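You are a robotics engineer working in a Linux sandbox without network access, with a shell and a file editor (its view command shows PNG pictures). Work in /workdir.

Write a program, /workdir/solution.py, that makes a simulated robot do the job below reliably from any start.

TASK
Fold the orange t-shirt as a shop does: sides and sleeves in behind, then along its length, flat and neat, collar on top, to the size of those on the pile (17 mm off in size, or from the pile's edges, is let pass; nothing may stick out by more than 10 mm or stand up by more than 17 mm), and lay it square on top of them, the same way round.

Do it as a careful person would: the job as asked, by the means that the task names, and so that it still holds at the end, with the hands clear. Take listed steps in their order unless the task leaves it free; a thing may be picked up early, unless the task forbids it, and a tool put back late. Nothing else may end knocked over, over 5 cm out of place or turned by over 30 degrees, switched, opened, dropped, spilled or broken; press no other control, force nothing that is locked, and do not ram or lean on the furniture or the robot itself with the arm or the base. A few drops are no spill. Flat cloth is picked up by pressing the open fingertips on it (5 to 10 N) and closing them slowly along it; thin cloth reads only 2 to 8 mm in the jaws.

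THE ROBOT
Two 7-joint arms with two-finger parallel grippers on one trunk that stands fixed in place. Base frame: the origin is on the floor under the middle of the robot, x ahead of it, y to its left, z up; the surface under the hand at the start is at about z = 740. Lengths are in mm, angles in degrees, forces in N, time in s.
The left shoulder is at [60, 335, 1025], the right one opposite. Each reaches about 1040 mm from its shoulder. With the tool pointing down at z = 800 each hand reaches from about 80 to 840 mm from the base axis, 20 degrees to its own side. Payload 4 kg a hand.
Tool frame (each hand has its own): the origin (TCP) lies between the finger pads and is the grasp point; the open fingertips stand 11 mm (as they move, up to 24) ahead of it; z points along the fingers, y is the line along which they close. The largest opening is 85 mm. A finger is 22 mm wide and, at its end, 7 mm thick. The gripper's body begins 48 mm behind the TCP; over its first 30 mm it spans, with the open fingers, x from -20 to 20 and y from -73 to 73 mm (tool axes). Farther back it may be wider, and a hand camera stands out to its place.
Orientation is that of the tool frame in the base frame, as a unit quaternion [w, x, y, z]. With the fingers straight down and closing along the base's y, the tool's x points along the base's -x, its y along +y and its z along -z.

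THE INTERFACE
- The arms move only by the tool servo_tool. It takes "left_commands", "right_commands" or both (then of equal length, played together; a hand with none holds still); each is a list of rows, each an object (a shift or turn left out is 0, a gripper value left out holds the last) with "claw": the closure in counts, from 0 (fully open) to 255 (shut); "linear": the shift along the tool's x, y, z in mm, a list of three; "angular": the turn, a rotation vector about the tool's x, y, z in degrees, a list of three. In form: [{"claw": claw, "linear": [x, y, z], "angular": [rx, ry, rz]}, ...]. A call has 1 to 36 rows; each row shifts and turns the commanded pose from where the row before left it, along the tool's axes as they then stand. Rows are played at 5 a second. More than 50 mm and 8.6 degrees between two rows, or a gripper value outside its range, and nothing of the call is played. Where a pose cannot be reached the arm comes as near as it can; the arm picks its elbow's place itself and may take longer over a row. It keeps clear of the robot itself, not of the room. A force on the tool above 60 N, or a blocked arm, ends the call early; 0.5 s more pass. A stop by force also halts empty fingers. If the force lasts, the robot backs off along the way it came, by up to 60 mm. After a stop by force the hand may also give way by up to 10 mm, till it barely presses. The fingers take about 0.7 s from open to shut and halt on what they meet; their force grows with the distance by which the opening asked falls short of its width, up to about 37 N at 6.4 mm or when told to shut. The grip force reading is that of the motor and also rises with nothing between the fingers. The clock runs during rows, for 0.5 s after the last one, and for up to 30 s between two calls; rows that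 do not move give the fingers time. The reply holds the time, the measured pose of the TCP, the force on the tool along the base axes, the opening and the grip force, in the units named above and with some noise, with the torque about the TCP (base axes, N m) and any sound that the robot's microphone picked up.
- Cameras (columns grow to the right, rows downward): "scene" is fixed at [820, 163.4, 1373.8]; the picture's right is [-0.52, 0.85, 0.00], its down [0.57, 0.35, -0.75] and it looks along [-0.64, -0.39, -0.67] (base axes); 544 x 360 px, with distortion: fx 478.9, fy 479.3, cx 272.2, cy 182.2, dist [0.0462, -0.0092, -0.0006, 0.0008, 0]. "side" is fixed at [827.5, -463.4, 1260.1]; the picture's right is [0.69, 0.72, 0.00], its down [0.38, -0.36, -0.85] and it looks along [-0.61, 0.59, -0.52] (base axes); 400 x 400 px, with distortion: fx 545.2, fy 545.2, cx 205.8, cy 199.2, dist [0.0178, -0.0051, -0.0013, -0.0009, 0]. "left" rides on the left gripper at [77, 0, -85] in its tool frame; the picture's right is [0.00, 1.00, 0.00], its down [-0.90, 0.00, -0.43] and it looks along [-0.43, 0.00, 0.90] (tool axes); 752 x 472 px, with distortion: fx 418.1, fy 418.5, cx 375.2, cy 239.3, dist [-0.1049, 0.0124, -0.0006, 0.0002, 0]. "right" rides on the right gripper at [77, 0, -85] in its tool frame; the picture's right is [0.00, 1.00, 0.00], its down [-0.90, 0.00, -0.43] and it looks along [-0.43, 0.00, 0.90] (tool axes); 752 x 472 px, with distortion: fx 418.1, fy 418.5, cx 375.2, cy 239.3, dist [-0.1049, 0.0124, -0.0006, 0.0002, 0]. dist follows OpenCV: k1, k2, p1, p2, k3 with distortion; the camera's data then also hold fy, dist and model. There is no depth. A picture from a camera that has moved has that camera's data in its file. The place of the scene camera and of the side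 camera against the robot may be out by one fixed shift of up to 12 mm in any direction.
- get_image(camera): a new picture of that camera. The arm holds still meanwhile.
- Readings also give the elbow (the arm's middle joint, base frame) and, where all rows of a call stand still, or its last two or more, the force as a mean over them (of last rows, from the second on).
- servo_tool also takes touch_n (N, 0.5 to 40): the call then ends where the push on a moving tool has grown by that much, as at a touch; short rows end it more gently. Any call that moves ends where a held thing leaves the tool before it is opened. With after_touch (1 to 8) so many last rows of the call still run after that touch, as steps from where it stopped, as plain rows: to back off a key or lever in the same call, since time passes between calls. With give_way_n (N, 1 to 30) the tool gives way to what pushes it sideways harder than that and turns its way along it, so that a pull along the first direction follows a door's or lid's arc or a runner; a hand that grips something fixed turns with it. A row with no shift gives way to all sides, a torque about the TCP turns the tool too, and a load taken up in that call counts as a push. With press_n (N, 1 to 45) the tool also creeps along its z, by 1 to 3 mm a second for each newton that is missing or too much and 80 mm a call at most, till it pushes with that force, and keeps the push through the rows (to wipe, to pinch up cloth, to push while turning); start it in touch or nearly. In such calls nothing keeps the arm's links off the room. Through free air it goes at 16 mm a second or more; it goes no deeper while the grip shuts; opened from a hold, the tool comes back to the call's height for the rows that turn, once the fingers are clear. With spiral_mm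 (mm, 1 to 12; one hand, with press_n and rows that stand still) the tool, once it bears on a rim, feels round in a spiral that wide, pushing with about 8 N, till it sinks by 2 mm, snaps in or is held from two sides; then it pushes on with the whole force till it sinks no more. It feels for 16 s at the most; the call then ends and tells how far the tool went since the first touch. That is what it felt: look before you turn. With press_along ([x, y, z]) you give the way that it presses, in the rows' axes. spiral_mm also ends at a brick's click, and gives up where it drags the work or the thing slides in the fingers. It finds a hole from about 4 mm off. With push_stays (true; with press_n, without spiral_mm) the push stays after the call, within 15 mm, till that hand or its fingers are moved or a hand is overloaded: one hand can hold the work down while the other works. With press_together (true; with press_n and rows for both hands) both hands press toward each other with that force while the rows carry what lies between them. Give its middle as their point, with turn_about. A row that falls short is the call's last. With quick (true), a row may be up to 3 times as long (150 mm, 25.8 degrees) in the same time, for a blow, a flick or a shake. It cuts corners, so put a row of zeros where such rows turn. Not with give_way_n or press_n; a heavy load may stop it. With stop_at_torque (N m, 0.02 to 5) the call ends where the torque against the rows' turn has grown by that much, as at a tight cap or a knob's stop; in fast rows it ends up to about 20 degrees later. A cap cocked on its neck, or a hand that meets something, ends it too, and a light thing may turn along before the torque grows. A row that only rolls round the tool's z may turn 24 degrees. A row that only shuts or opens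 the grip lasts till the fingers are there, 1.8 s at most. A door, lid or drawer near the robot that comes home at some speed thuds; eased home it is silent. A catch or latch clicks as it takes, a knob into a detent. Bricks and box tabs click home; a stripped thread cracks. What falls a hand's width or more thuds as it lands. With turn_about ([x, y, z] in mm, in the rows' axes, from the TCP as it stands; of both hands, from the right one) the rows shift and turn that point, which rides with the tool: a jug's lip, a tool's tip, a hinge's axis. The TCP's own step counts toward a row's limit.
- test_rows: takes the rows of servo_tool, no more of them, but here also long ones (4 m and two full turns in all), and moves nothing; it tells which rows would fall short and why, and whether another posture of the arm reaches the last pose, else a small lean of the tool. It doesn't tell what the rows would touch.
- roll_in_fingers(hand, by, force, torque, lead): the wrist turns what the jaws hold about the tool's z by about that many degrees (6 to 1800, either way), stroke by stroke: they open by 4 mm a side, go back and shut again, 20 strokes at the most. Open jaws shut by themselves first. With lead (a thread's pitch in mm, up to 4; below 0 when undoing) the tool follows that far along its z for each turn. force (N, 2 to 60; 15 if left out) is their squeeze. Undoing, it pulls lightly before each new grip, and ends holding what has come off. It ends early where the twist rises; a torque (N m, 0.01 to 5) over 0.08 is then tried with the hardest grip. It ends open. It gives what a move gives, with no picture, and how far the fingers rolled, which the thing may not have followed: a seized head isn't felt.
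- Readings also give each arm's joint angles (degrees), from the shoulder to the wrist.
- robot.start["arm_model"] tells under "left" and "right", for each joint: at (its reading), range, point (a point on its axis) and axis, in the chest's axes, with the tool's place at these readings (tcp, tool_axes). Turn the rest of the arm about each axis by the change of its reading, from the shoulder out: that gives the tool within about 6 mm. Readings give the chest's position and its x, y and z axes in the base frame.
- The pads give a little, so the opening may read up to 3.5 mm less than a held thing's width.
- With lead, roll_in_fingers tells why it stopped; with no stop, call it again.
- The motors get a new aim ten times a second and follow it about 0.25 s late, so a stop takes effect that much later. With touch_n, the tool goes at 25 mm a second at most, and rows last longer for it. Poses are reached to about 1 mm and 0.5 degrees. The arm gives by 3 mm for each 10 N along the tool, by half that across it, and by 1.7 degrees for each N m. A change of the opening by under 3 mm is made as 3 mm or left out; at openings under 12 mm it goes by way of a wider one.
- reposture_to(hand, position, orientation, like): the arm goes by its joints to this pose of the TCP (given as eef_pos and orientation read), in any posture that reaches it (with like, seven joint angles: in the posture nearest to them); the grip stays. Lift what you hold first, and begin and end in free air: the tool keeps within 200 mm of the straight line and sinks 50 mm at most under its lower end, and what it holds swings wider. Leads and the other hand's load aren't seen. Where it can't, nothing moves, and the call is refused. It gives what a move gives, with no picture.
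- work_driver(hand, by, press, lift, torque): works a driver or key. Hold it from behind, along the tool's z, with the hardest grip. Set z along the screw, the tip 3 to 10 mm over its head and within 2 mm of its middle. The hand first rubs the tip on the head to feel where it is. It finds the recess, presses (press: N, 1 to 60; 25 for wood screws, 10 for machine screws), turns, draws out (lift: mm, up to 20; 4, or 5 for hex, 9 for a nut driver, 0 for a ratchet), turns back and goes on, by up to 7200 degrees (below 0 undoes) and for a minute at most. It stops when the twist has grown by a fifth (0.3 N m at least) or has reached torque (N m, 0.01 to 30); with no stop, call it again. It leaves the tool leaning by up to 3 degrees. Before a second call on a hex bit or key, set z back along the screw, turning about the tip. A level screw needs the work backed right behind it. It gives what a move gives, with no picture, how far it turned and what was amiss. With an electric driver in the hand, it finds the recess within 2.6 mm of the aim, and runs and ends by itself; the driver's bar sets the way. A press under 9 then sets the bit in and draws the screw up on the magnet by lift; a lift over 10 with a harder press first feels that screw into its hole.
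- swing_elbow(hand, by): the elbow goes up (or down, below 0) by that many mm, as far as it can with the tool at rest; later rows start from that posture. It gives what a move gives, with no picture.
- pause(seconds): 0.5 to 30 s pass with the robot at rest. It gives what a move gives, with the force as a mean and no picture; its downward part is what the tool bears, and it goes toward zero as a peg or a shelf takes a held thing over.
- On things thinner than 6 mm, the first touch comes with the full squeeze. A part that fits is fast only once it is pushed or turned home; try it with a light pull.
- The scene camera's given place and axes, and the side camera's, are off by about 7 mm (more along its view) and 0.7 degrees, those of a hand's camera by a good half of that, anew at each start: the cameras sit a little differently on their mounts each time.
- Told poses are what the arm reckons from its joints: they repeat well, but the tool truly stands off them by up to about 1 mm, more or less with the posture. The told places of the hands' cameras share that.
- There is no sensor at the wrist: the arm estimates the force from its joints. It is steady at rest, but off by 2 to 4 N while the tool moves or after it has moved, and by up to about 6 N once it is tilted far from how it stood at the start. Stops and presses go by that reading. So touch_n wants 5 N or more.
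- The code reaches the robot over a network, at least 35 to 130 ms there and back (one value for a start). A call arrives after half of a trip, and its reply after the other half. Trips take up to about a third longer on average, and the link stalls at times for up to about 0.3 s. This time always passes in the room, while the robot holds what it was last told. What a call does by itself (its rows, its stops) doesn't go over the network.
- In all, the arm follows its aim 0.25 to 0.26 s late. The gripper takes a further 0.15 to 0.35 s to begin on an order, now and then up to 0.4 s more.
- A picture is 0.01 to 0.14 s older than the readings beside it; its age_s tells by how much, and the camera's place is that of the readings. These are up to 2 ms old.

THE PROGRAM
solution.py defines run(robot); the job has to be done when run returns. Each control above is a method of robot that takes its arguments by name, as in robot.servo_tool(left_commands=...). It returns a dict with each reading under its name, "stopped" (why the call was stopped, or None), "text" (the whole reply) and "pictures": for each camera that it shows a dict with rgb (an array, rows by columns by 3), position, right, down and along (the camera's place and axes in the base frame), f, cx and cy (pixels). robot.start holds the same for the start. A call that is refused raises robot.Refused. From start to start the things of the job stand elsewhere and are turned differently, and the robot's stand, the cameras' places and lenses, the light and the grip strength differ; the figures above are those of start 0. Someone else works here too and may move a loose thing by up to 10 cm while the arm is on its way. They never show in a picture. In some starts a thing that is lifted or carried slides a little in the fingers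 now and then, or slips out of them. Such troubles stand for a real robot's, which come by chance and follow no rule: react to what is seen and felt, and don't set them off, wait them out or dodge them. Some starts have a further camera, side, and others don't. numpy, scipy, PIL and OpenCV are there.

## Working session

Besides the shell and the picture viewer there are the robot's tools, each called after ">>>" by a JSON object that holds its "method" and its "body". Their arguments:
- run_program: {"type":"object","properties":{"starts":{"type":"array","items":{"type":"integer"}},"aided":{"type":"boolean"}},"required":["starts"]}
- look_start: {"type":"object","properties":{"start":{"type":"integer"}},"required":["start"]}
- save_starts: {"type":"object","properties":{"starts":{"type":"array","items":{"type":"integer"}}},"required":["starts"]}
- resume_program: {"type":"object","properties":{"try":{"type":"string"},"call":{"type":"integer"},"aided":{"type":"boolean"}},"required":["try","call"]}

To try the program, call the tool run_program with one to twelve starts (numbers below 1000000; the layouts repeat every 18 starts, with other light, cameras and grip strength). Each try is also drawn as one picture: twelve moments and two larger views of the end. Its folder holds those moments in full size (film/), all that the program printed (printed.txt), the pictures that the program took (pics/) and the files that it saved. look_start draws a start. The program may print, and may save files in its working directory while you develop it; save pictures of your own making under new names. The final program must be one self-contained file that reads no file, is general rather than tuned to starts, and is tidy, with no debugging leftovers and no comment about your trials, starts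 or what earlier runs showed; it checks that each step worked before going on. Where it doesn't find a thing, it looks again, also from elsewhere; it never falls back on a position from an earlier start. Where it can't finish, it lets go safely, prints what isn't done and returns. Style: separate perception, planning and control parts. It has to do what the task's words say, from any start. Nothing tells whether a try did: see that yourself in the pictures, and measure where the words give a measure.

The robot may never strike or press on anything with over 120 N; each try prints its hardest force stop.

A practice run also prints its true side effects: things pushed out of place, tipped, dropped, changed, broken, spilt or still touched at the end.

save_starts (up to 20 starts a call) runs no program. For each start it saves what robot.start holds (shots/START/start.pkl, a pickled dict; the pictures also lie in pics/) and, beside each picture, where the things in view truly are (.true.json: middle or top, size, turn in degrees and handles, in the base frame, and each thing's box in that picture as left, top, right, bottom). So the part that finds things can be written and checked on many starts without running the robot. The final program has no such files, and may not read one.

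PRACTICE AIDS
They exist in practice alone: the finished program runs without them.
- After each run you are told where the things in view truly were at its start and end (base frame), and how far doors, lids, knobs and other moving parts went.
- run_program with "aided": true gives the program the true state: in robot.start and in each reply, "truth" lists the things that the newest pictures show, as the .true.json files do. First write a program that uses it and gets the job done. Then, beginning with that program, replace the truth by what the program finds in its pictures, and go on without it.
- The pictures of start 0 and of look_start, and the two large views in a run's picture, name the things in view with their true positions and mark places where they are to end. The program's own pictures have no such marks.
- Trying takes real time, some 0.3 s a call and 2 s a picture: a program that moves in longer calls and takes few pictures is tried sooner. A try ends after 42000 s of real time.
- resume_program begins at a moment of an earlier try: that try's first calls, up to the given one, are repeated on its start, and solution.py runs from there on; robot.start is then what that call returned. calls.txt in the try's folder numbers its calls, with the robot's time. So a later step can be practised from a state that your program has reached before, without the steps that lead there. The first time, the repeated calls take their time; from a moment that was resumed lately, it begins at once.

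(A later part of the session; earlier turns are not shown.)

```bash
cd /workdir; ls; ls src dev; wc -l src/*; cat dev/mk.sh; cat dev/tail.py
```

```text
__pycache__
dev
pics
runs
shots
solution.py
src
start0
view
dev:
cm.py
e1.py
e2.py
e3.py
fake.py
heights.py
hmap.py
job1.py
job2.py
job3.py
job4.py
lib.py
mk.sh
mont.py
perc.py
rows.py
t1.py
t2.py
t3.py
tail.py
vis.py
zoom.py

src:
1_geometry.py
2_perception.py
3_planning.py
4_control.py
5_job.py
  158 src/1_geometry.py
  284 src/2_perception.py
  274 src/3_planning.py
  160 src/4_control.py
  289 src/5_job.py
 1165 total
#!/bin/bash
cd /workdir; cat src/[1-5]_*.py "$@" > solution.py; python3 -m py_compile solution.py && date


# ---------------- development wrapper
import sys, time, builtins
np.set_printoptions(precision=1, suppress=True, linewidth=160)
def log(*a):
    with open('log.txt', 'a') as f: builtins.print(*a, file=f)
class Spy:
    def __init__(s, robot): s.r, s.start, s.Refused, s.n, s.t0, s.job, s.truth = robot, robot.start, robot.Refused, 0, time.time(), None, None
    def tag(s):
        f = sys._getframe(); low = None
        while f:
            me = f.f_locals.get('self')
            if isinstance(me, Arms) and f.f_code.co_name in ('pinch', 'pinch_stack', 'let_go', 'approach', 'rise', 'untwist'): low = f.f_code.co_name
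            if isinstance(me, Job) and not f.f_code.co_name.startswith('<'): s.job = me; return low or f.f_code.co_name
            f = f.f_back
    def note(s, r, kind=''):
        s.n += 1; t = s.tag()
        log('[%d] %s t=%.1f real=%.0f %s stop=%s' % (s.n, t, r['t'], time.time() - s.t0, kind, r['stopped']))
        for h in HANDS:
            w, x, y, z = r[h + '_orientation']; ax = Rotation.from_quat([x, y, z, w]).as_matrix(); p = Pose.of(r[h + '_eef_pos'] + ax[:, 2] * TIP, ax, 150 * SIDE[h])
            log('     ', h, p.tip, 'yaw %.0f' % p.yaw, 'lean', p.lean[:2], 'F', r[h + '_force'], 'w', r[h + '_width'], 'g', r[h + '_grasp_force'], np.round(r[h + '_joint angles']).astype(int).tolist())
        for line in r['text'].split('\n'):
            if line and not line.startswith(('t:', 'left_', 'right_', 'chest', 'left joints', 'right joints')): log('      TEXT', line[:300])
        if r['stopped']: print('STOP', s.n, t, r['stopped'][:70])
        return r
    def servo_tool(s, **k): return s.note(s.r.servo_tool(**k), 'rows=%d%s' % (len(k.get('left_commands') or k.get('right_commands')), ' press' if 'press_n' in k else ''))
    def reposture_to(s, **k): return s.note(s.r.reposture_to(**k))
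    def get_image(s, camera):
        r = s.r.get_image(camera=camera); s.n += 1; log('[%d] pic %s' % (s.n, camera))
        for t in r.get('truth') or []:
            if 'orange' in t['name']:
                s.truth = t; log('      TRUTH top', t['top_z'], 'mid', t['centre'], 'neck', t['neck'], 'own', np.array(t['own_corners']).astype(int).tolist(), 'corners', np.array(t['corners']).astype(int).tolist())
        return r
    def extra(s):
        for c in ('scene', 'side'):
            if c in s.start['pictures']: s.get_image(c)
def watch(owner, name, after):
    old = getattr(owner, name) if owner else globals()[name]
    def new(*a, **k):
        out = old(*a, **k); after(out, *a); return out
    setattr(owner, name, new) if owner else globals().__setitem__(name, new)
def say(*a): print(*a); log(*a)
def top(j):
    t = j.arms.robot.truth
    return 'top %d' % (t['top_z'] - (782 if t['centre'][2] > 780 else 740)) if t else ''
watch(None, 'survey_shirt', lambda o, *a: log('SURVEY', o and (o[0].frame, o[1], o[2])))
for _n in ('share_in_place', 'share_astray', 'share_left_lying'): watch(None, _n, lambda o, *a, n=_n: (log(n, '%.2f' % o), SHARES.append('%s%.2f' % (n[6], o))))
SHARES = []
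watch(Job, 'see_shirt', lambda o, j, *a: say('FOLDS', j.shirt.frame.origin, '%.1f' % j.shirt.frame.yaw, *j.shirt.folds.keys(), *j.shirt.folds.values()))
watch(Job, 'see_pile', lambda o, j, *a: log('PILE', j.pile.frame, j.pile.length, j.pile.width, j.pile_top))
def _pack(o, j, *a):
    p = j.pack; log('PACK', p.frame, p.length, p.width); j.arms.robot.extra()
    on = len(a) > 1
    print('PACK', j.pile.frame.local(p.frame.origin) if on else p.frame.origin, '%.1f  %.0f x %.0f' % (wrap(p.frame.yaw - j.pile.frame.yaw * on), p.length, p.width), top(j))
watch(Job, 'see_pack', _pack)
watch(None, 'height_map', lambda o, *a: say('MAP med %d max %d at' % (np.median(o[1]), o[1].max()), o[0][o[1].argmax()]))
_run = run
def run(robot):
    try: _run(Spy(robot))
    finally: print(*SHARES)
```

```bash
cd /workdir; cat src/1_geometry.py src/2_perception.py
```

```text
"""Folds the orange t-shirt as a shop does and lays it square on the pile of folded ones.

The shirt lies back up. Both hands fold its sides in and lay the collar end over the hem. One hand tows the
folded shirt round till it points as the pile does. Both carry it by its side edges, lay it on the pile and
smooth it. Only the hand cameras are used. Lengths are in mm, angles in degrees, forces in N.
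"""
from dataclasses import dataclass, field, replace

import cv2
import numpy as np
from scipy.optimize import least_squares
from scipy.spatial.transform import Rotation

HANDS = ('left', 'right')
SIDE = {'left': 1, 'right': -1}
SHOULDER = {'left': np.array([60.0, 335.0, 1025.0]), 'right': np.array([60.0, -335.0, 1025.0])}
UP = np.array([0.0, 0.0, 1.0])
TOOL_DOWN = np.diag([-1.0, 1.0, -1.0])
TABLE = 740.0
TIP = 24.0              # shut fingertips, ahead of the TCP
WRIST = 309.5           # wrist joint, behind the TCP
REACH = (272.0, 717.0)  # from shoulder to wrist
FINGER_WIDTH, FINGER_THICKNESS, FULLY_OPEN = 22.0, 7.0, 85.0


# ================================================================ geometry

def vector(*parts):
    return np.array(parts, float)


def turn(rotation_vector):
    return Rotation.from_rotvec(np.asarray(rotation_vector, float), degrees=True).as_matrix()


def heading(yaw):
    return vector(np.cos(np.radians(yaw)), np.sin(np.radians(yaw)), 0)


def bearing(way):
    return float(np.degrees(np.arctan2(way[1], way[0])))


def wrap(angle):
    return (angle + 180.0) % 360.0 - 180.0


@dataclass
class Frame:
    """A place and a direction on the table: u runs toward the collar, v to the left of that."""
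    origin: np.ndarray
    yaw: float

    @property
    def u(self):
        return heading(self.yaw)

    @property
    def v(self):
        return heading(self.yaw + 90)

    def at(self, u, v, z=0.0):
        return vector(self.origin[0], self.origin[1], z) + self.u * u + self.v * v

    def local(self, points):
        return (np.asarray(points)[..., :2] - self.origin) @ np.array([self.u[:2], self.v[:2]]).T

    def shifted(self, u, v):
        return Frame(self.at(u, v)[:2], self.yaw)

    def glide(self, goal, step):
        """Frames that lead to the goal, starting and ending slowly."""
        swing = wrap(goal.yaw - self.yaw)
        count = int((np.linalg.norm(goal.origin - self.origin) + 4 * abs(swing)) / step) + 2
        parts = (1 - np.cos(np.linspace(0, np.pi, count + 1)[1:])) / 2
        return [Frame(self.origin + (goal.origin - self.origin) * part, self.yaw + swing * part) for part in parts]


@dataclass
class Pose:
    """A hand's pose: its shut fingertips' place, its yaw (not wrapped, as the wrist cannot turn for ever),
    the wrist's lean (a level vector, in degrees) and the jaws' opening (None keeps it)."""
    tip: np.ndarray
    yaw: float
    lean: np.ndarray = field(default_factory=lambda: np.zeros(3))
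    width: float = None

    @classmethod
    def of(cls, tip, axes, near_yaw, width=None):
        level = -axes[:, 2] * [1, 1, 0]
        lean = level / max(np.linalg.norm(level), 1e-9) * np.degrees(np.arccos(np.clip(-axes[2, 2], -1, 1)))
        yaw = bearing((turn(np.cross(UP, lean)).T @ axes @ TOOL_DOWN)[:, 0])
        return cls(tip, near_yaw + wrap(yaw - near_yaw), lean, width)

    @property
    def axes(self):
        return turn(np.cross(UP, self.lean)) @ turn(UP * self.yaw) @ TOOL_DOWN

    @property
    def tcp(self):
        return self.tip - self.axes[:, 2] * TIP

    @property
    def wrist(self):
        return self.tip - self.axes[:, 2] * (TIP + WRIST)

    def across(self, way):
        """The jaws' closing line, pointing to the given side."""
        line = self.axes[:, 1]
        return line * np.sign(line @ way)

    def moved(self, shift, **changes):
        return replace(self, tip=self.tip + shift, **changes)

    def at_height(self, z):
        return self.moved(UP * (z - self.tip[2]))

    def tipped(self, way, angle):
        """The pose with the wrist swung that way about the fingertips."""
        return Pose.of(self.tip, turn(np.cross(UP, way) * angle) @ self.axes, self.yaw, self.width)

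    def toward(self, other, part):
        return Pose(self.tip + (other.tip - self.tip) * part, self.yaw + (other.yaw - self.yaw) * part,
                    self.lean + (other.lean - self.lean) * part, other.width)


def gap_to(polygon, points):
    """Signed distances of points from a closed polygon's edges (above 0 outside)."""
    edge = np.roll(polygon, -1, 0) - polygon
    offset = points[:, None] - polygon
    part = np.clip((offset * edge).sum(2) / np.maximum((edge * edge).sum(1), 1e-9), 0, 1)
    distance = np.linalg.norm(offset - part[..., None] * edge, axis=2).min(1)
    straddles = (offset[..., 1] < 0) != (offset[..., 1] < edge[:, 1])
    crossing = offset[..., 0] < edge[:, 0] * offset[..., 1] / np.where(edge[:, 1] == 0, 1e-9, edge[:, 1])
    return np.where((straddles & crossing).sum(1) % 2 == 1, -distance, distance)


def extent(polygon, axis, at):
    """How far a polygon reaches along one axis (least, most) where the other coordinate is `at`."""
    start, end, other = polygon, np.roll(polygon, -1, 0), 1 - axis
    crosses = (start[:, other] < at) != (end[:, other] < at)
    start, end = start[crosses], end[crosses]
    part = (at - start[:, other]) / (end[:, other] - start[:, other])
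    hits = start[:, axis] + (end[:, axis] - start[:, axis]) * part
    return float(hits.min()), float(hits.max())


def clipped(polygon, beyond):
    """The part of a polygon on one side of a line, given how far each corner lies beyond that line."""
    kept = []
    for start, end, first, second in zip(polygon, np.roll(polygon, -1, 0), beyond, np.roll(beyond, -1)):
        if first <= 0:
            kept.append(start)
        if first * second < 0:
            kept.append(start + (end - start) * first / (first - second))
    return np.array(kept)


# ================================================================ perception

# A first guess at half of a t-shirt's outline (u, v): hem corner, armpit, bottom and top of the cuff,
# shoulder, foot and point of the neckband, and the neckline. Size and shape are fitted to the pictures.
TEE = np.array([[0, 166], [261, 166], [247, 203], [338, 261], [404, 140], [432, 68], [446, 53], [435, 30], [431, 0]], float)
CUFF_TOP = 3


@dataclass
class Shirt:
    """The shirt at full length: a frame at the middle of its hem, half of its pattern, and for each folded
    side (1 left, -1 right) the fold's distance from the middle line at the hem and at the collar."""
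    frame: Frame
    half: np.ndarray
    folds: dict = field(default_factory=dict)

    @property
    def length(self):
        return float(self.half[:, 0].max())

    @property
    def pattern(self):
        return np.vstack([self.half, self.half[-2::-1] * [1, -1]])

    @property
    def outline(self):
        polygon = self.pattern
        for side, fold in self.folds.items():
            polygon = clipped(polygon, side * polygon[:, 1] - self.along(fold, polygon[:, 0]))
        return polygon

    @property
    def midline(self):
        """The frame whose u runs midway between the two side folds."""
        at_hem, at_collar = (self.folds[1] - self.folds[-1]) / 2
        return Frame(self.frame.at(0, at_hem)[:2], self.frame.yaw + bearing([self.length, at_collar - at_hem]))

    def along(self, fold, u):
        return fold[0] + (fold[1] - fold[0]) * u / self.length

    def folded(self, side, fold):
        return replace(self, folds={**self.folds, side: np.asarray(fold, float)})


@dataclass
class Pack:
    """A folded shirt: a frame at its middle, its size, and its outline in that frame."""
    frame: Frame
    length: float
    width: float
    outline: np.ndarray


def orangeness(rgb):
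    red, green, blue = np.moveaxis(rgb, -1, 0)
    return np.minimum(red - 1.45 * green, 0.8 * green - blue + 4) - 2


def coolness(rgb):
    red, green, blue = np.moveaxis(rgb, -1, 0)
    return np.maximum(green, blue) - 1.2 * red - 4


def on_table(point):
    return 150 < point[0] < 950 and abs(point[1]) < 680


def thinned(points, count):
    return points[::max(1, len(points) // count)]


class View:
    """A hand camera's picture, with the camera's mounting error (a shift and a turn) taken out."""

    def __init__(self, hand, picture, mount, jaws_open=True):
        self.hand, self.picture, self.jaws_open = hand, picture, jaws_open
        self.lens = np.array([[picture['f'], 0, picture['cx']], [0, picture.get('fy', picture['f']), picture['cy']], [0, 0, 1]])
        self.dist = np.array(picture.get('dist', np.zeros(5)), float)
        self.rgb = cv2.GaussianBlur(np.asarray(picture['rgb'], np.float32), (0, 0), 0.8)
        self.set_mount(mount)

    def set_mount(self, mount):
        told = np.array([self.picture[key] for key in ('right', 'down', 'along')], float).T
        self.position = np.array(self.picture['position'], float) + told @ mount[:3]
        self.axes = told @ turn(mount[3:])

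    def on_plane(self, rays, z):
        ways = rays @ self.axes.T
        return (self.position + ways * ((z - self.position[2]) / np.minimum(ways[:, 2], -1e-3))[:, None])[:, :2]

    def sample(self, image, points):
        """An image's values at a grid of points in the room."""
        local = (points.reshape(-1, 3) - self.position) @ self.axes
        pixels = cv2.projectPoints(local, np.zeros(3), np.zeros(3), self.lens, self.dist)[0]
        return cv2.remap(image, pixels.reshape(*points.shape[:2], 2).astype(np.float32), None, cv2.INTER_LINEAR)

    def regions(self, score):
        """Each region where score > 0: the rays of its outline, which of them are true edges rather than the
        picture's border or the hand's own fingers, and its mask."""
        fine = (cv2.resize(score, None, fx=2, fy=2, interpolation=cv2.INTER_LINEAR) > 0).astype(np.uint8)
        fine = cv2.morphologyEx(fine, cv2.MORPH_OPEN, np.ones((5, 5), np.uint8))
        for contour in cv2.findContours(fine, cv2.RETR_EXTERNAL, cv2.CHAIN_APPROX_NONE)[0]:
            if cv2.contourArea(contour) < 1600:
                continue
            pixels = (contour[::2, 0] - 0.5) / 2
            flat = cv2.undistortPointsIter(pixels[:, None], self.lens, self.dist, None, None,
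                                           (cv2.TERM_CRITERIA_COUNT, 20, 0))[:, 0]
            inside = (pixels > 3).all(1) & (pixels < np.array(score.shape[::-1]) - 4).all(1)
            at_fingers = (flat[:, 1] > 0.08) & (np.abs(flat[:, 0]) >= (0.27 if self.jaws_open else 0))
            mask = cv2.fillPoly(np.zeros(score.shape, np.uint8), [np.round(pixels).astype(np.int32)], 1) > 0
            yield np.column_stack([flat, np.ones(len(flat))]), inside & ~at_fingers, mask

    def biggest(self, regions, z, most):
        """Of those regions that could be a shirt on the table, the biggest, or None."""
        best, best_area = None, 4e3
        for region in regions:
            outline = self.on_plane(region[0], z)
            area = cv2.contourArea(outline.astype(np.float32))
            if best_area < area < most and on_table(outline.mean(0)):
                best, best_area = region, area
        return best

    def orange(self, z):
        """The orange shirt's region, or None."""
        redness = self.rgb[..., 0] / (self.rgb[..., 1] + 1)
        regions = (region for region in self.regions(orangeness(self.rgb)) if np.median(redness[region[2]]) > 1.65)
        return self.biggest(regions, z, 4e5)

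    def pile(self, z):
        """The region of the pile's top shirt, less the other colours that peep out under it, or None."""
        cool = coolness(self.rgb)
        whole = self.biggest(self.regions(cool), z, 1.2e5)
        if whole is None:
            return None
        green, blue, mask = self.rgb[..., 1], self.rgb[..., 2], whole[2].astype(np.uint8)
        hue = np.median((blue / (green + 1))[whole[2] & (cool > 0)])
        same = np.minimum(cool, 2 * (0.11 * green - np.abs(blue - hue * green)))
        same[cv2.erode(mask, np.ones((21, 21), np.uint8)) > 0] = 10
        same[cv2.dilate(mask, np.ones((7, 7), np.uint8)) == 0] = -10
        return self.biggest(self.regions(same), z, 1.2e5)

    def edges(self, region, z):
        """Where a region's true edges lie if they are at this height."""
        return np.zeros((0, 2)) if region is None else self.on_plane(region[0][region[1]], z)


def place_outline(polygon, points, guesses):
    """The frame in which a known outline best matches edge points."""
    def misses(place):
        return gap_to(polygon, Frame(place[:2], place[2]).local(points))

    starts = sorted((vector(*guess.origin, guess.yaw) for guess in guesses), key=lambda place: np.abs(misses(place)).mean())
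    fits = [least_squares(misses, start, loss='soft_l1', f_scale=3.0, x_scale=[1, 1, 0.3], max_nfev=40) for start in starts[:3]]
    best = min(fits, key=lambda fit: fit.cost).x
    return Frame(best[:2], wrap(best[2]))


def hull_of(points):
    """The middle and the area of the points' convex hull."""
    moments = cv2.moments(cv2.convexHull(points.astype(np.float32)))
    return vector(moments['m10'], moments['m01']) / moments['m00'], moments['m00']


def survey_shirt(views, z):
    """Fits the open shirt's pattern and the cameras' mounting errors to its edges in several views.
    Gives the shirt, the mounts and the mean miss, or None."""
    regions = [(view, view.orange(z)) for view in views]
    found = [(view, thinned(region[0][region[1]], 130)) for view, region in regions if region and region[1].sum() > 100]
    if len(found) < 2:
        return None
    points = np.vstack([view.on_plane(rays, z) for view, rays in found])
    middle, area = hull_of(points)
    guess_middle, guess_area = hull_of(Shirt(None, TEE).pattern)
    scale = np.sqrt(area / guess_area)
    guesses = [Frame(middle, yaw).shifted(-guess_middle[0] * scale, 0) for yaw in range(-180, 180, 15)]
    frame = place_outline(Shirt(None, TEE * scale).pattern, points[::3], guesses)
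    free = np.ones(TEE.shape, bool)
    free[0, 0] = free[-1, 1] = False
    mount_spread = np.tile([4, 4, 4, 0.4, 0.4, 0.4], 2)

    def unpack(values):
        half = TEE * scale
        half[free] += values[15:]
        return Shirt(Frame(values[:2], values[2]), half), dict(zip(HANDS, (values[3:15] * mount_spread).reshape(2, 6)))

    def misses(values):
        shirt, mounts = unpack(values)
        for view, _ in found:
            view.set_mount(mounts[view.hand])
        local = shirt.frame.local(np.vstack([view.on_plane(rays, z) for view, rays in found]))
        return np.concatenate([gap_to(shirt.pattern, local), 1.5 * values[3:15], 0.3 * values[15:]])

    first = np.concatenate([frame.origin, [frame.yaw], np.zeros(12 + free.sum())])
    fit = least_squares(misses, first, loss='soft_l1', f_scale=1.5, max_nfev=15, ftol=1e-4)
    return *unpack(fit.x), float(np.abs(fit.fun[:len(points)]).mean())


def fit_shirt(guess, points):
    """Fits a known shirt's place and its side folds to edge points. Gives the shirt and the mean miss."""
    points = thinned(points, 300)
    centred = Frame(hull_of(points)[0], guess.frame.yaw).shifted(*-hull_of(guess.outline)[0])
    frame = place_outline(guess.outline, points[::3], [guess.frame, centred])
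    first = np.concatenate([frame.origin, [frame.yaw], *guess.folds.values()])

    def unpack(values):
        return Shirt(Frame(values[:2], values[2]), guess.half, dict(zip(guess.folds, values[3:].reshape(-1, 2))))

    def misses(values):
        shirt = unpack(values)
        return np.concatenate([gap_to(shirt.outline, shirt.frame.local(points)), 0.02 * (values[3:] - first[3:])])

    scales = [1, 1, 0.3] + [1, 1] * len(guess.folds)
    fit = least_squares(misses, first, loss='soft_l1', f_scale=2.0, x_scale=scales, max_nfev=60)
    return unpack(fit.x), float(np.abs(fit.fun[:len(points)]).mean())


def fit_pack(outline, yaw=None):
    """Squares a folded shirt's outline by its long sides. With no yaw to go by, the notched end is the collar."""
    if yaw is None:
        _, (first, second), angle = cv2.minAreaRect(outline.astype(np.float32))
        yaw = angle if first > second else angle + 90
        u, v = Frame(outline.mean(0), yaw).local(outline).T
        middle = np.abs(v) < 0.08 * np.ptp(v)
        if u.max() - u[middle].max() < u[middle].min() - u.min():
            yaw += 180

    def boxed(yaw):
        rough = Frame(outline.mean(0), wrap(yaw))
        low, high = rough.local(outline).min(0), rough.local(outline).max(0)
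        frame = rough.shifted(*(low + high) / 2)
        return Pack(frame, *(high - low), frame.local(outline))

    pack = boxed(yaw)
    for _ in range(3):
        u, v = pack.outline.T
        sides = [pack.outline[(np.abs(u) < 0.36 * pack.length) & (side * v > 0.3 * pack.width)] for side in (1, -1)]
        slope = np.mean([np.polyfit(*side.T, 1)[0] if len(side) > 5 else 0 for side in sides])
        pack = boxed(pack.frame.yaw + bearing([1, slope]))
    return pack


def share_in_place(views, thing, z):
    """The share of the orange edges in view that lie where the shirt was last seen."""
    points = np.vstack([view.edges(view.orange(z), z) for view in views])
    if len(points) < 30:
        return 0.0
    return float(np.mean(np.abs(gap_to(thinned(thing.outline, 150), thing.frame.local(thinned(points, 200)))) < 9))


def share_astray(views, pile, z):
    """The share of the pile's edges in view that lie well outside the place where it was last seen."""
    points = np.vstack([view.edges(view.pile(z), z) for view in views])
    if len(points) < 30:
        return 0.0
    return float(np.mean(gap_to(thinned(pile.outline, 150), pile.frame.local(thinned(points, 200))) > 25))


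def share_left_lying(view, frame, u, v, side):
    """The share of orange in a patch of table just outside a lifted pinch: cloth there was not caught."""
    patch = np.array([[frame.at(u - back, v + side * out, TABLE + 4) for out in range(6, 18)] for back in range(14, 28)])
    return float(np.mean(orangeness(view.sample(view.rgb, patch)) > 0))


def height_map(views, pack, floor, cell=1.5):
    """The folded shirt's height over the floor, away from its edges, from how well the views agree about its
    weave at each height. Gives each cell's (u, v) and the heights."""
    def blurred(image, mm):
        return cv2.GaussianBlur(image, (0, 0), mm / cell)

    spots = np.stack(np.meshgrid(np.arange(-pack.length / 2, pack.length / 2, cell),
                                 np.arange(-pack.width / 2, pack.width / 2, cell)), -1)
    grid = pack.frame.at(0, 0, floor) + spots[..., :1] * pack.frame.u + spots[..., 1:] * pack.frame.v
    weaves = [np.log(view.rgb.mean(2) + 8) for view in views]
    weaves = [np.clip(weave - cv2.GaussianBlur(weave, (0, 0), 3), -0.03, 0.03) for weave in weaves]
    heights, agreement = np.arange(0.0, 70.0), []
    for height in heights:
        seen = [view.sample(weave, grid + UP * height) for view, weave in zip(views, weaves)]
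        agreement.append(blurred(sum(blurred(a * b, 5) / np.sqrt(blurred(a * a, 5) * blurred(b * b, 5) + 1e-12)
                                     for a, b in zip(seen, seen[1:] + seen[:1])), 2))
    best = cv2.medianBlur(np.argmax(agreement, 0).astype(np.uint8), 7)
    inner = (np.abs(spots) < [pack.length / 2 - 24, pack.width / 2 - 16]).all(-1)
    return spots[inner], heights[best[inner]]
```

```bash
cd /workdir; cat src/3_planning.py src/4_control.py
```

```text
# ================================================================ planning

SIDE_BITE, SHOULDER_BITE, TOW_BITE, CARRY_BITE = 26.0, 36.0, 36.0, 36.0  # from the edge to the inner finger
CARRY_TILT = 30.0  # outward lean of the hands that carry the folded shirt
CARRY_SLACK = 12.0  # how far each of them comes in to let it sag
CARRY_RISE = 100.0
TOW_RADIUS = 160.0


def overreach(hand, pose):
    """How far the wrist lies beyond the arm's range (above 0) or too near to the shoulder (below 0)."""
    stretch = np.linalg.norm(pose.wrist - SHOULDER[hand])
    return float(stretch - np.clip(stretch, *REACH))


def in_reach(hand, pose):
    """The pose, leaning no more than it must for the arm to reach it."""
    for _ in range(60):
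        excess = overreach(hand, pose)
        if excess == 0:
            break
        home = (SHOULDER[hand] - pose.wrist) * [1, 1, 0]
        pose = replace(pose, lean=pose.lean + 0.7 * np.sign(excess) * home / np.linalg.norm(home))
    return pose


def parked(hand):
    return Pose(vector(480, SIDE[hand] * 400, 1050), 180 * SIDE[hand], width=FULLY_OPEN)


def viewpoint(hand, place, height, aside=0.0):
    """A pose from which the hand's camera looks down on a place."""
    tip = vector(place[0] + 0.24 * height, place[1] + aside, place[2] + height)
    return in_reach(hand, Pose(tip, 180 * SIDE[hand], vector(-15, aside / 6, 0), FULLY_OPEN))


def survey_stages(sweep):
    """Viewpoints of both hands that cover the table from three directions; each sweep stands elsewhere."""
    shift = vector(0, (0, 90, -90)[sweep % 3], 0)
    stages = [{'left': Pose(vector(380, 200, 1180), 0), 'right': Pose(vector(380, -280, 1180), 0)},
              {'left': Pose(vector(470, 200, 1150), 90, vector(0, 15, 0)),
               'right': Pose(vector(470, -300, 1150), -90, vector(0, -15, 0))},
              {'left': Pose(vector(620, 170, 1160), 180, vector(-15, 0, 0)),
               'right': Pose(vector(620, -230, 1160), -180, vector(-15, 0, 0))}]
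    return [{hand: pose.moved(shift, width=FULLY_OPEN) for hand, pose in stage.items()} for stage in stages]


@dataclass
class Grip:
    """A pinch at an edge of the cloth: the inner finger presses on the cloth and stays there, while the outer
    one starts beyond the edge, which lies toward `out`, and closes on it."""
    spot: Pose
    out: np.ndarray
    opening: float

    def jaws(self, width):
        return self.spot.moved(self.spot.across(self.out) * width / 2, width=width)

    def hovering(self, height):
        return self.jaws(self.opening).moved(-self.spot.axes[:, 2] * height)

    def closing(self, steps):
        return [self.jaws(width) for width in np.linspace(self.opening, 0, steps + 1)]

    def deeper(self):
        return Grip(self.spot.moved(-self.out * 5), self.out, self.opening + 8)


def tips_set_back(width):
    """How far the fingertips stand behind their shut place at this opening: they swing on links."""
    return 53 * (1 - np.sqrt(1 - ((width / 2 - 5) / 57) ** 2))


def scoop(pressed, grip, floor, steps=13):
    """Closes on a thick stack from the pose in which the inner finger presses on it. The hand tips outward as
    the jaws close, so that the outer finger stays on the floor and takes the lowest layer too."""
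    across = pressed.across(grip.out)
    spot = pressed.tip - across * grip.opening / 2 - pressed.axes[:, 2] * tips_set_back(grip.opening)
    thickness = max(spot[2] - FINGER_WIDTH / 2 * abs(pressed.axes[2, 0]) - floor, 4.0)
    widths = [grip.opening, *np.linspace(grip.opening, 0, steps + 1), 0, 0]
    path = []
    for width, ordered in zip(widths, widths[1:]):  # the jaws are ordered a row early, as they start late
        tilt = np.arcsin(min(thickness / (width + FINGER_THICKNESS), 0.3)) + np.arcsin(across[2])
        pose = pressed.tipped(grip.out, np.degrees(tilt))
        tip = spot + pose.across(grip.out) * width / 2 + pose.axes[:, 2] * tips_set_back(width)
        path.append(replace(pose, tip=tip, width=ordered))
    return path


def arc(hand, start, travel, rise, end_z, rows, fullness):
    """Lifts a pinched edge over and down again; the wrist leads toward the end."""
    way, path = travel / np.linalg.norm(travel), []
    for time in np.linspace(0, 1, rows + 1)[1:]:
        part = 0.35 * (1 - np.cos(np.pi * time)) + 0.3 * time
        z = start.tip[2] + rise * max(np.sin(np.pi * part), 0) ** fullness + (end_z - start.tip[2]) * part
        lean = start.lean + way * 22 * max(0, (part - 0.4) / 0.6)
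        path.append(in_reach(hand, start.moved(travel * part, lean=lean).at_height(z)))
    return path


def slip_off(hand, pose, way, width):
    """Opens the jaws and draws them off the edge that they held, onward and up."""
    steps = [(0, 1), (0, 2), (0, 3), (10, 6), (24, 16), (36, 45), (36, 90)]
    return [in_reach(hand, pose.moved(way * on + UP * up, width=width)) for on, up in steps]


def folding_place(shirt, pile):
    """Where the shirt is drawn to for folding: square to the robot, within reach of both hands, clear of the pile."""
    hem = min(shirt.frame.at(0, side * shirt.half[0, 1])[0] for side in (1, -1))
    pile_side = max(pile.frame.at(u, v)[1] for u, v in pile.outline)
    return Frame(vector(max(hem, 290), max(0, pile_side + 185)), 0.0)


def side_fold_line(shirt, side, width):
    """Where a side is to be folded (at the hem, at the collar). The strip tapers a little, so that the hem
    will lie hidden; the second fold makes up for the first one's error."""
    halves = vector(width / 2 - 4, width / 2 + 1)
    return 2 * halves - shirt.folds[-side] if -side in shirt.folds else halves


def side_grips(shirt, side):
    """Grips at the hem corner and the cuff of one side, as far as these still lie open."""
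    frame, grips = shirt.frame, {}
    at_cuff, at_hem = HANDS[::side]
    for hand, u in ((at_hem, 25.0), (at_cuff, shirt.half[CUFF_TOP, 0] - 14)):
        edge = extent(shirt.pattern, 1, u)[1]
        if side not in shirt.folds or shirt.along(shirt.folds[side], u) > edge - 10:
            spot = Pose(frame.at(u, side * (edge - SIDE_BITE), TABLE + 2), frame.yaw + 180 * SIDE[hand], frame.v * side)
            grips[hand] = Grip(spot, frame.v * side, SIDE_BITE + 14)
    return grips


def drag_paths(poses, frame, goal):
    """Slides the shirt, held at these poses, from one frame to another."""
    return {hand: [Pose(step.at(*frame.local(pose.tip), TABLE + 10), step.yaw + 180 * SIDE[hand])
                   for step in frame.glide(goal, 25)] for hand, pose in poses.items()}


def side_fold_paths(poses, shirt, side, fold, dragged):
    """Arcs that mirror the held spots in the fold line. The hem gives a little in the pinch, more so after
    a drag, and is taken further for that; the sleeve, which drapes, less far."""
    paths = {}
    for hand, pose in poses.items():
        u, v = shirt.frame.local(pose.tip)
        at_hem = u < shirt.length / 2
        allowance = (19 if dragged else 5) if at_hem else -9
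        travel = 2 * (extent(shirt.pattern, 1, u)[1] - SIDE_BITE - 4 - shirt.along(fold, u)) + allowance
        paths[hand] = arc(hand, replace(pose, lean=np.zeros(3)), -shirt.frame.v * side * travel, 0.37 * travel,
                          TABLE + (16 if at_hem else 20), 12, 0.55)
    return paths


def shoulder_grips(shirt):
    """Grips on both shoulders of the strip, through the sleeves that are folded onto them."""
    frame, grips = shirt.frame, {}
    for hand, side in SIDE.items():
        v = side * (shirt.folds[side][1] - 20)
        place = frame.at(extent(shirt.pattern, 0, v)[1] - SHOULDER_BITE, v, TABLE + 4)
        grip = Grip(Pose(place, frame.yaw + 270 * side, frame.v * side * 6).tipped(frame.u, 3.5), frame.u, SHOULDER_BITE + 20)
        for _ in range(25):
            if overreach(hand, grip.hovering(30)) > 9:
                grip.spot = grip.spot.tipped(frame.v * side, 1)
        grips[hand] = grip
    return grips


def length_fold_paths(poses, shirt, length):
    """Arcs that lay the collar end over the hem so that the fold lies `length` from the collar."""
    loop = 13.0  # what the fold's round and the pinch take up
    held_at = extent(shirt.pattern, 0, np.mean([fold[1] for fold in shirt.folds.values()]) - 20)[1] - SHOULDER_BITE
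    travel = 2 * (held_at - (shirt.length - length - 4) + loop) + 9
    return {hand: arc(hand, pose, -shirt.midline.u * travel, 0.4 * travel, TABLE + 24, 20, 0.8) for hand, pose in poses.items()}


def tow_grip(pack):
    """The left hand's grip on the middle of the fold."""
    frame = pack.frame
    place = frame.at(extent(pack.outline, 0, 0)[0] + TOW_BITE, 0, TABLE + 8)
    return Grip(Pose(place, tow_heading(pack) + 90, -frame.u * 7), -frame.u, TOW_BITE + 14)


def tow_heading(pack):
    """Which way the fold points: 0 straight away from the robot, 180 toward it."""
    return wrap(pack.frame.yaw + 90) + 90


def tow_path(start, ahead):
    """Tows the folded shirt by its fold, out and round to the left, till its collar points away from the robot."""
    tip = start.at_height(TABLE + 18).tip
    pull = max(0.0, (405 + TOW_RADIUS - (tip - heading(ahead) * TOW_RADIUS)[0]) * heading(ahead)[0])
    path = [Pose(tip + heading(ahead) * way, start.yaw) for way in np.linspace(0, pull, int(pull / 25) + 3)[1:]]
    pivot = path[-1].tip - heading(ahead) * TOW_RADIUS + vector(0, 10, 0)
    for angle in np.linspace(ahead, 180, int(abs(180 - ahead) / 7.5) + 2)[1:]:
        path.append(Pose(pivot + heading(angle) * TOW_RADIUS + heading(angle - 90) * 10, start.yaw + angle - ahead))
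    path += [path[-1].moved(vector(-way, 0, 0)) for way in (10, 20)]
    return [in_reach('left', pose) for pose in path]


def side_pose(hand, frame, u, v, z, pitch, tilt):
    """A hand at its own side of the folded shirt, leaning toward the fold by `pitch` and outward by `tilt`,
    or by the nearest tilt that the arm can reach."""
    upright = Pose(frame.at(u, v, z), frame.yaw + 180 * SIDE[hand], -frame.u * pitch)
    poses = []
    for angle in sorted([tilt, *range(-10, 57)], key=lambda angle: abs(angle - tilt)):
        poses.append(upright.tipped(frame.v * SIDE[hand], angle))
        if overreach(hand, poses[-1]) == 0:
            break
    return min(poses, key=lambda pose: abs(overreach(hand, pose)))


def least_pitch(hand, frame, places):
    """The least lean toward the fold with which a hand reaches all these places (u, distance from the middle, z)."""
    for pitch in range(0, 50, 2):
        if all(overreach(hand, side_pose(hand, frame, u, SIDE[hand] * v, z, pitch, CARRY_TILT)) == 0 for u, v, z in places):
            break
    return pitch


def lowest(pose):
    """The height of the fingers' lowest corner."""
    spans = vector(FINGER_WIDTH / 2, (pose.width or 0) / 2 + FINGER_THICKNESS)
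    return float(pose.tip[2] - spans @ np.abs(pose.axes[2, :2]))


def carry_grips(pack, goal, floor, bite):
    """Grips on the middle of both side edges, pitched so that the arms can take them to the goal."""
    grips, pitches, inner = {}, {}, pack.width / 2 - bite
    for hand, side in SIDE.items():
        pitch = pitches[hand] = least_pitch(hand, goal, [(0, inner - CARRY_SLACK, floor + CARRY_RISE), (0, inner, floor + 10)])
        edge = extent(pack.outline, 1, -4)[side > 0]
        spot = side_pose(hand, pack.frame, pitch / 5 - 4, edge - side * bite, TABLE + 9 + 0.18 * pitch, pitch, 5)
        grips[hand] = Grip(spot, pack.frame.v * side, bite + 14)
    return grips, pitches


@dataclass
class Sling:
    """The folded shirt as it hangs between the hands: each hand's spot (u, v) on it and its pitch."""
    spots: dict
    pitches: dict

    def poses(self, frame, z, spread, tilt=CARRY_TILT):
        return {hand: side_pose(hand, frame, u, v + SIDE[hand] * spread, z, self.pitches[hand], tilt)
                for hand, (u, v) in self.spots.items()}

    def hanging(self, frame, floor, height, tilt=CARRY_TILT):
        """The hands at a height over the floor; the higher they are, the more they let the shirt sag."""
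        return self.poses(frame, floor + height, -CARRY_SLACK * np.clip((height - 10) / 45, 0, 1), tilt)

    def laying(self, frame, floor, height):
        """Lowers the shirt from a height and draws it taut."""
        stages = [self.hanging(frame, floor, step) for step in np.linspace(height, 20, int(height / 12) + 1)[1:]]
        return stages + [self.poses(frame, floor + 12, 4)]

    def letting_go(self, frame, floor):
        """Opens the jaws without pushing the cloth in, and sweeps the pinched edges out flat."""
        steps = [(4, 12, 14)] * 3 + [(10, 13, 18), (18, 14, 23), (28, 15, 23), (38, 15, 23), (50, 16, 23), (62, 30, 40), (62, 90, 40)]
        stages = []
        for spread, height, width in steps:
            poses = {hand: replace(pose, width=width) for hand, pose in self.poses(frame, floor + height, spread).items()}
            stages.append({hand: pose.moved(UP * max(0, floor + 1 - lowest(pose))) for hand, pose in poses.items()})
        return stages


def smoothing_poses(frame, floor, u, v, height):
    """Shut fingertips over both sides of the folded shirt, their lowest corners at a height over the floor."""
    poses = {}
    for hand, side in SIDE.items():
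        pitch = least_pitch(hand, frame, [(u, v, floor + 60), (u, v, floor + 10)])
        pose = replace(side_pose(hand, frame, u, side * v, floor + height + 5, pitch, CARRY_TILT), width=0)
        poses[hand] = pose.moved(UP * (floor + height - lowest(pose)))
    return poses


# ================================================================ control

class Setback(Exception):
    """A step went wrong in a way that a new look and a new try may mend."""


class Slipped(Setback):
    """The cloth left a hand after this part (0 to 1) of a path."""

    def __init__(self, part):
        super().__init__('the cloth slipped out of a hand')
        self.part = part


class Failure(Exception):
    """The job cannot be finished."""


def rows_along(path):
    """The rows of servo_tool that lead from a path's first pose through the others."""
    rows = []
    for start, end in zip(path, path[1:]):
        back = start.axes.T
        row = {'linear': (back @ (end.tcp - start.tcp)).tolist(),
               'angular': Rotation.from_matrix(back @ end.axes).as_rotvec(degrees=True).tolist()}
        if end.width is not None:
            row['claw'] = float(np.clip(255 * (1 - end.width / FULLY_OPEN), 0, 255))
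        rows.append(row)
    return rows


def in_steps(starts, goals, step):
    """Stages from the starts to the goals, none longer than a step or turning by more than a row may."""
    count = 1
    for hand, goal in goals.items():
        start = starts[hand]
        angle = max(np.hypot(goal.yaw - start.yaw, np.linalg.norm(goal.lean - start.lean)),
                    np.degrees(Rotation.from_matrix(start.axes.T @ goal.axes).magnitude()))
        count = max(count, int(np.ceil(np.linalg.norm(goal.tip - start.tip) / step)), int(np.ceil(angle / 8)))
    return [{hand: starts[hand].toward(goal, k / count) for hand, goal in goals.items()} for k in range(1, count + 1)]


class Arms:
    """Moves the hands through stages, each a dict of poses by hand."""

    def __init__(self, robot):
        self.robot, self.reply = robot, robot.start
        self.sunk = dict.fromkeys(HANDS, 0.0)  # how far a press has left the aim ahead of the hand
        self.yaw = dict.fromkeys(HANDS, 0.0)
        for hand in HANDS:
            forearm = bearing(self.pose(hand).wrist - self.reply[hand + '_elbow'])
            self.yaw[hand] = forearm + SIDE[hand] * (180 - self.joints(hand)[6])

    def joints(self, hand):
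        return self.reply[hand + '_joint angles']

    def width(self, hand):
        return self.reply[hand + '_width']

    def holds(self, hand):
        return 0.8 < self.width(hand) < 13

    def pose(self, hand):
        w, x, y, z = self.reply[hand + '_orientation']
        axes = Rotation.from_quat([x, y, z, w]).as_matrix()
        return Pose.of(self.reply[hand + '_eef_pos'] + axes[:, 2] * TIP, axes, self.yaw[hand])

    def poses(self, hands):
        return {hand: self.pose(hand) for hand in hands}

    def aim(self, hand):
        pose = self.pose(hand)
        return pose.moved(pose.axes[:, 2] * self.sunk[hand])

    def picture(self, hand):
        return self.robot.get_image(camera=hand)['pictures'][hand]

    def play(self, paths, **options):
        """One call. The paths count from wherever the hands are aimed, so a press is kept through them."""
        self.reply = self.robot.servo_tool(**{hand + '_commands': rows_along(path) for hand, path in paths.items()}, **options)
        for hand, path in paths.items():
            self.yaw[hand] += path[-1].yaw - path[0].yaw
            if 'press_n' in options:
                self.sunk[hand] = 0.45 * options['press_n']

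    def press(self, hands, force, rows=5):
        self.play({hand: [pose] * (rows + 1) for hand, pose in self.poses(hands).items()}, press_n=force)

    def go(self, *stages, step=45.0):
        """Takes the hands through the stages; where a row falls short, it goes on from there."""
        steps = [self.poses({hand for stage in stages for hand in stage})]
        for stage in stages:
            steps += in_steps(steps[-1], {**steps[-1], **stage}, step)
        done, stalls = 0, 0
        while done < len(steps) - 1:
            batch = (in_steps(self.poses(steps[0]), steps[done + 1], 45.0) + steps[done + 2:])[:36]
            self.play({hand: [self.aim(hand)] + [stage[hand] for stage in batch] for hand in steps[0]})
            self.sunk.update(dict.fromkeys(steps[0], 0.0))
            misses = [max(np.linalg.norm(self.pose(hand).tip - pose.tip) for hand, pose in stage.items()) for stage in steps]
            end = next((k for k, stage in enumerate(steps) if stage is batch[-1]), done + 1)
            short = self.reply['stopped'] or misses[end] > 12
            done = done + int(np.argmin(misses[done:end + 1])) if short else end
            self.yaw.update({hand: pose.yaw for hand, pose in steps[done].items()})
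            if 'left the tool' in (self.reply['stopped'] or ''):
                raise Slipped(done / (len(steps) - 1))
            stalls += bool(short)
            if stalls > 2 or self.reply['stopped']:
                raise Setback('an arm did not get where it was sent')

    def follow(self, paths):
        self.go(*(dict(zip(paths, poses)) for poses in zip(*paths.values())))

    def rise(self, z=930.0):
        low = {hand: pose for hand, pose in self.poses(HANDS).items() if pose.tip[2] < z - 10}
        if low:
            self.go({hand: in_reach(hand, pose.at_height(z)) for hand, pose in low.items()})

    def untwist(self, hand, pose):
        """If the arm has wound itself up, takes it by its joints to this pose with the elbow up."""
        joints = self.joints(hand)
        if abs(joints[2]) > 35 or joints[1] < 5:
            side, way = SIDE[hand], bearing(pose.wrist - SHOULDER[hand])
            x, y, z, w = Rotation.from_matrix(pose.axes).as_quat()
            like = [-side * way, 25, 0, 80, 0, 75, 180 - side * (pose.yaw - way)]
            try:
                self.reply = self.robot.reposture_to(hand=hand, position=pose.tcp.tolist(), orientation=[w, x, y, z], like=like)
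            except self.robot.Refused:
                return
            self.yaw[hand], self.sunk[hand] = pose.yaw, 0.0

    def approach(self, grips):
        self.go({hand: in_reach(hand, grip.hovering(0).moved(UP * 150)) for hand, grip in grips.items()},
                {hand: grip.hovering(50) for hand, grip in grips.items()})

    def pinch(self, grips, force, clearance, tries=3):
        """Pinches the cloth with the pressed fingertips; a hand that comes up empty bites deeper."""
        for _ in range(tries):
            self.go({hand: grip.hovering(clearance) for hand, grip in grips.items()}, step=25)
            steps = round(max(grip.opening for grip in grips.values()) / 6)
            closings = {hand: grip.closing(steps) for hand, grip in grips.items()}
            self.play({hand: [replace(path[0], width=None)] * 6 + path[1:] + [replace(path[-1], width=None)] * 2
                       for hand, path in closings.items()}, press_n=force)
            grips = {hand: grip.deeper() for hand, grip in grips.items() if not self.holds(hand)}
            if not grips:
                return
            self.go({hand: self.pose(hand).moved(UP * 25, width=grip.opening) for hand, grip in grips.items()},
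                    {hand: grip.hovering(30) for hand, grip in grips.items()}, step=12)
        raise Setback('a pinch stayed empty')

    def pinch_stack(self, grips, force, floor):
        self.go({hand: grip.hovering(14) for hand, grip in grips.items()}, step=25)
        self.press(grips, force, rows=7)
        self.play({hand: [pose] + scoop(pose, grips[hand], floor) for hand, pose in self.poses(grips).items()})
        if not all(map(self.holds, grips)):
            raise Setback('a pinch stayed empty')

    def let_go(self, way, width, hands):
        self.follow({hand: slip_off(hand, pose, way, width) for hand, pose in self.poses(hands).items()})
```

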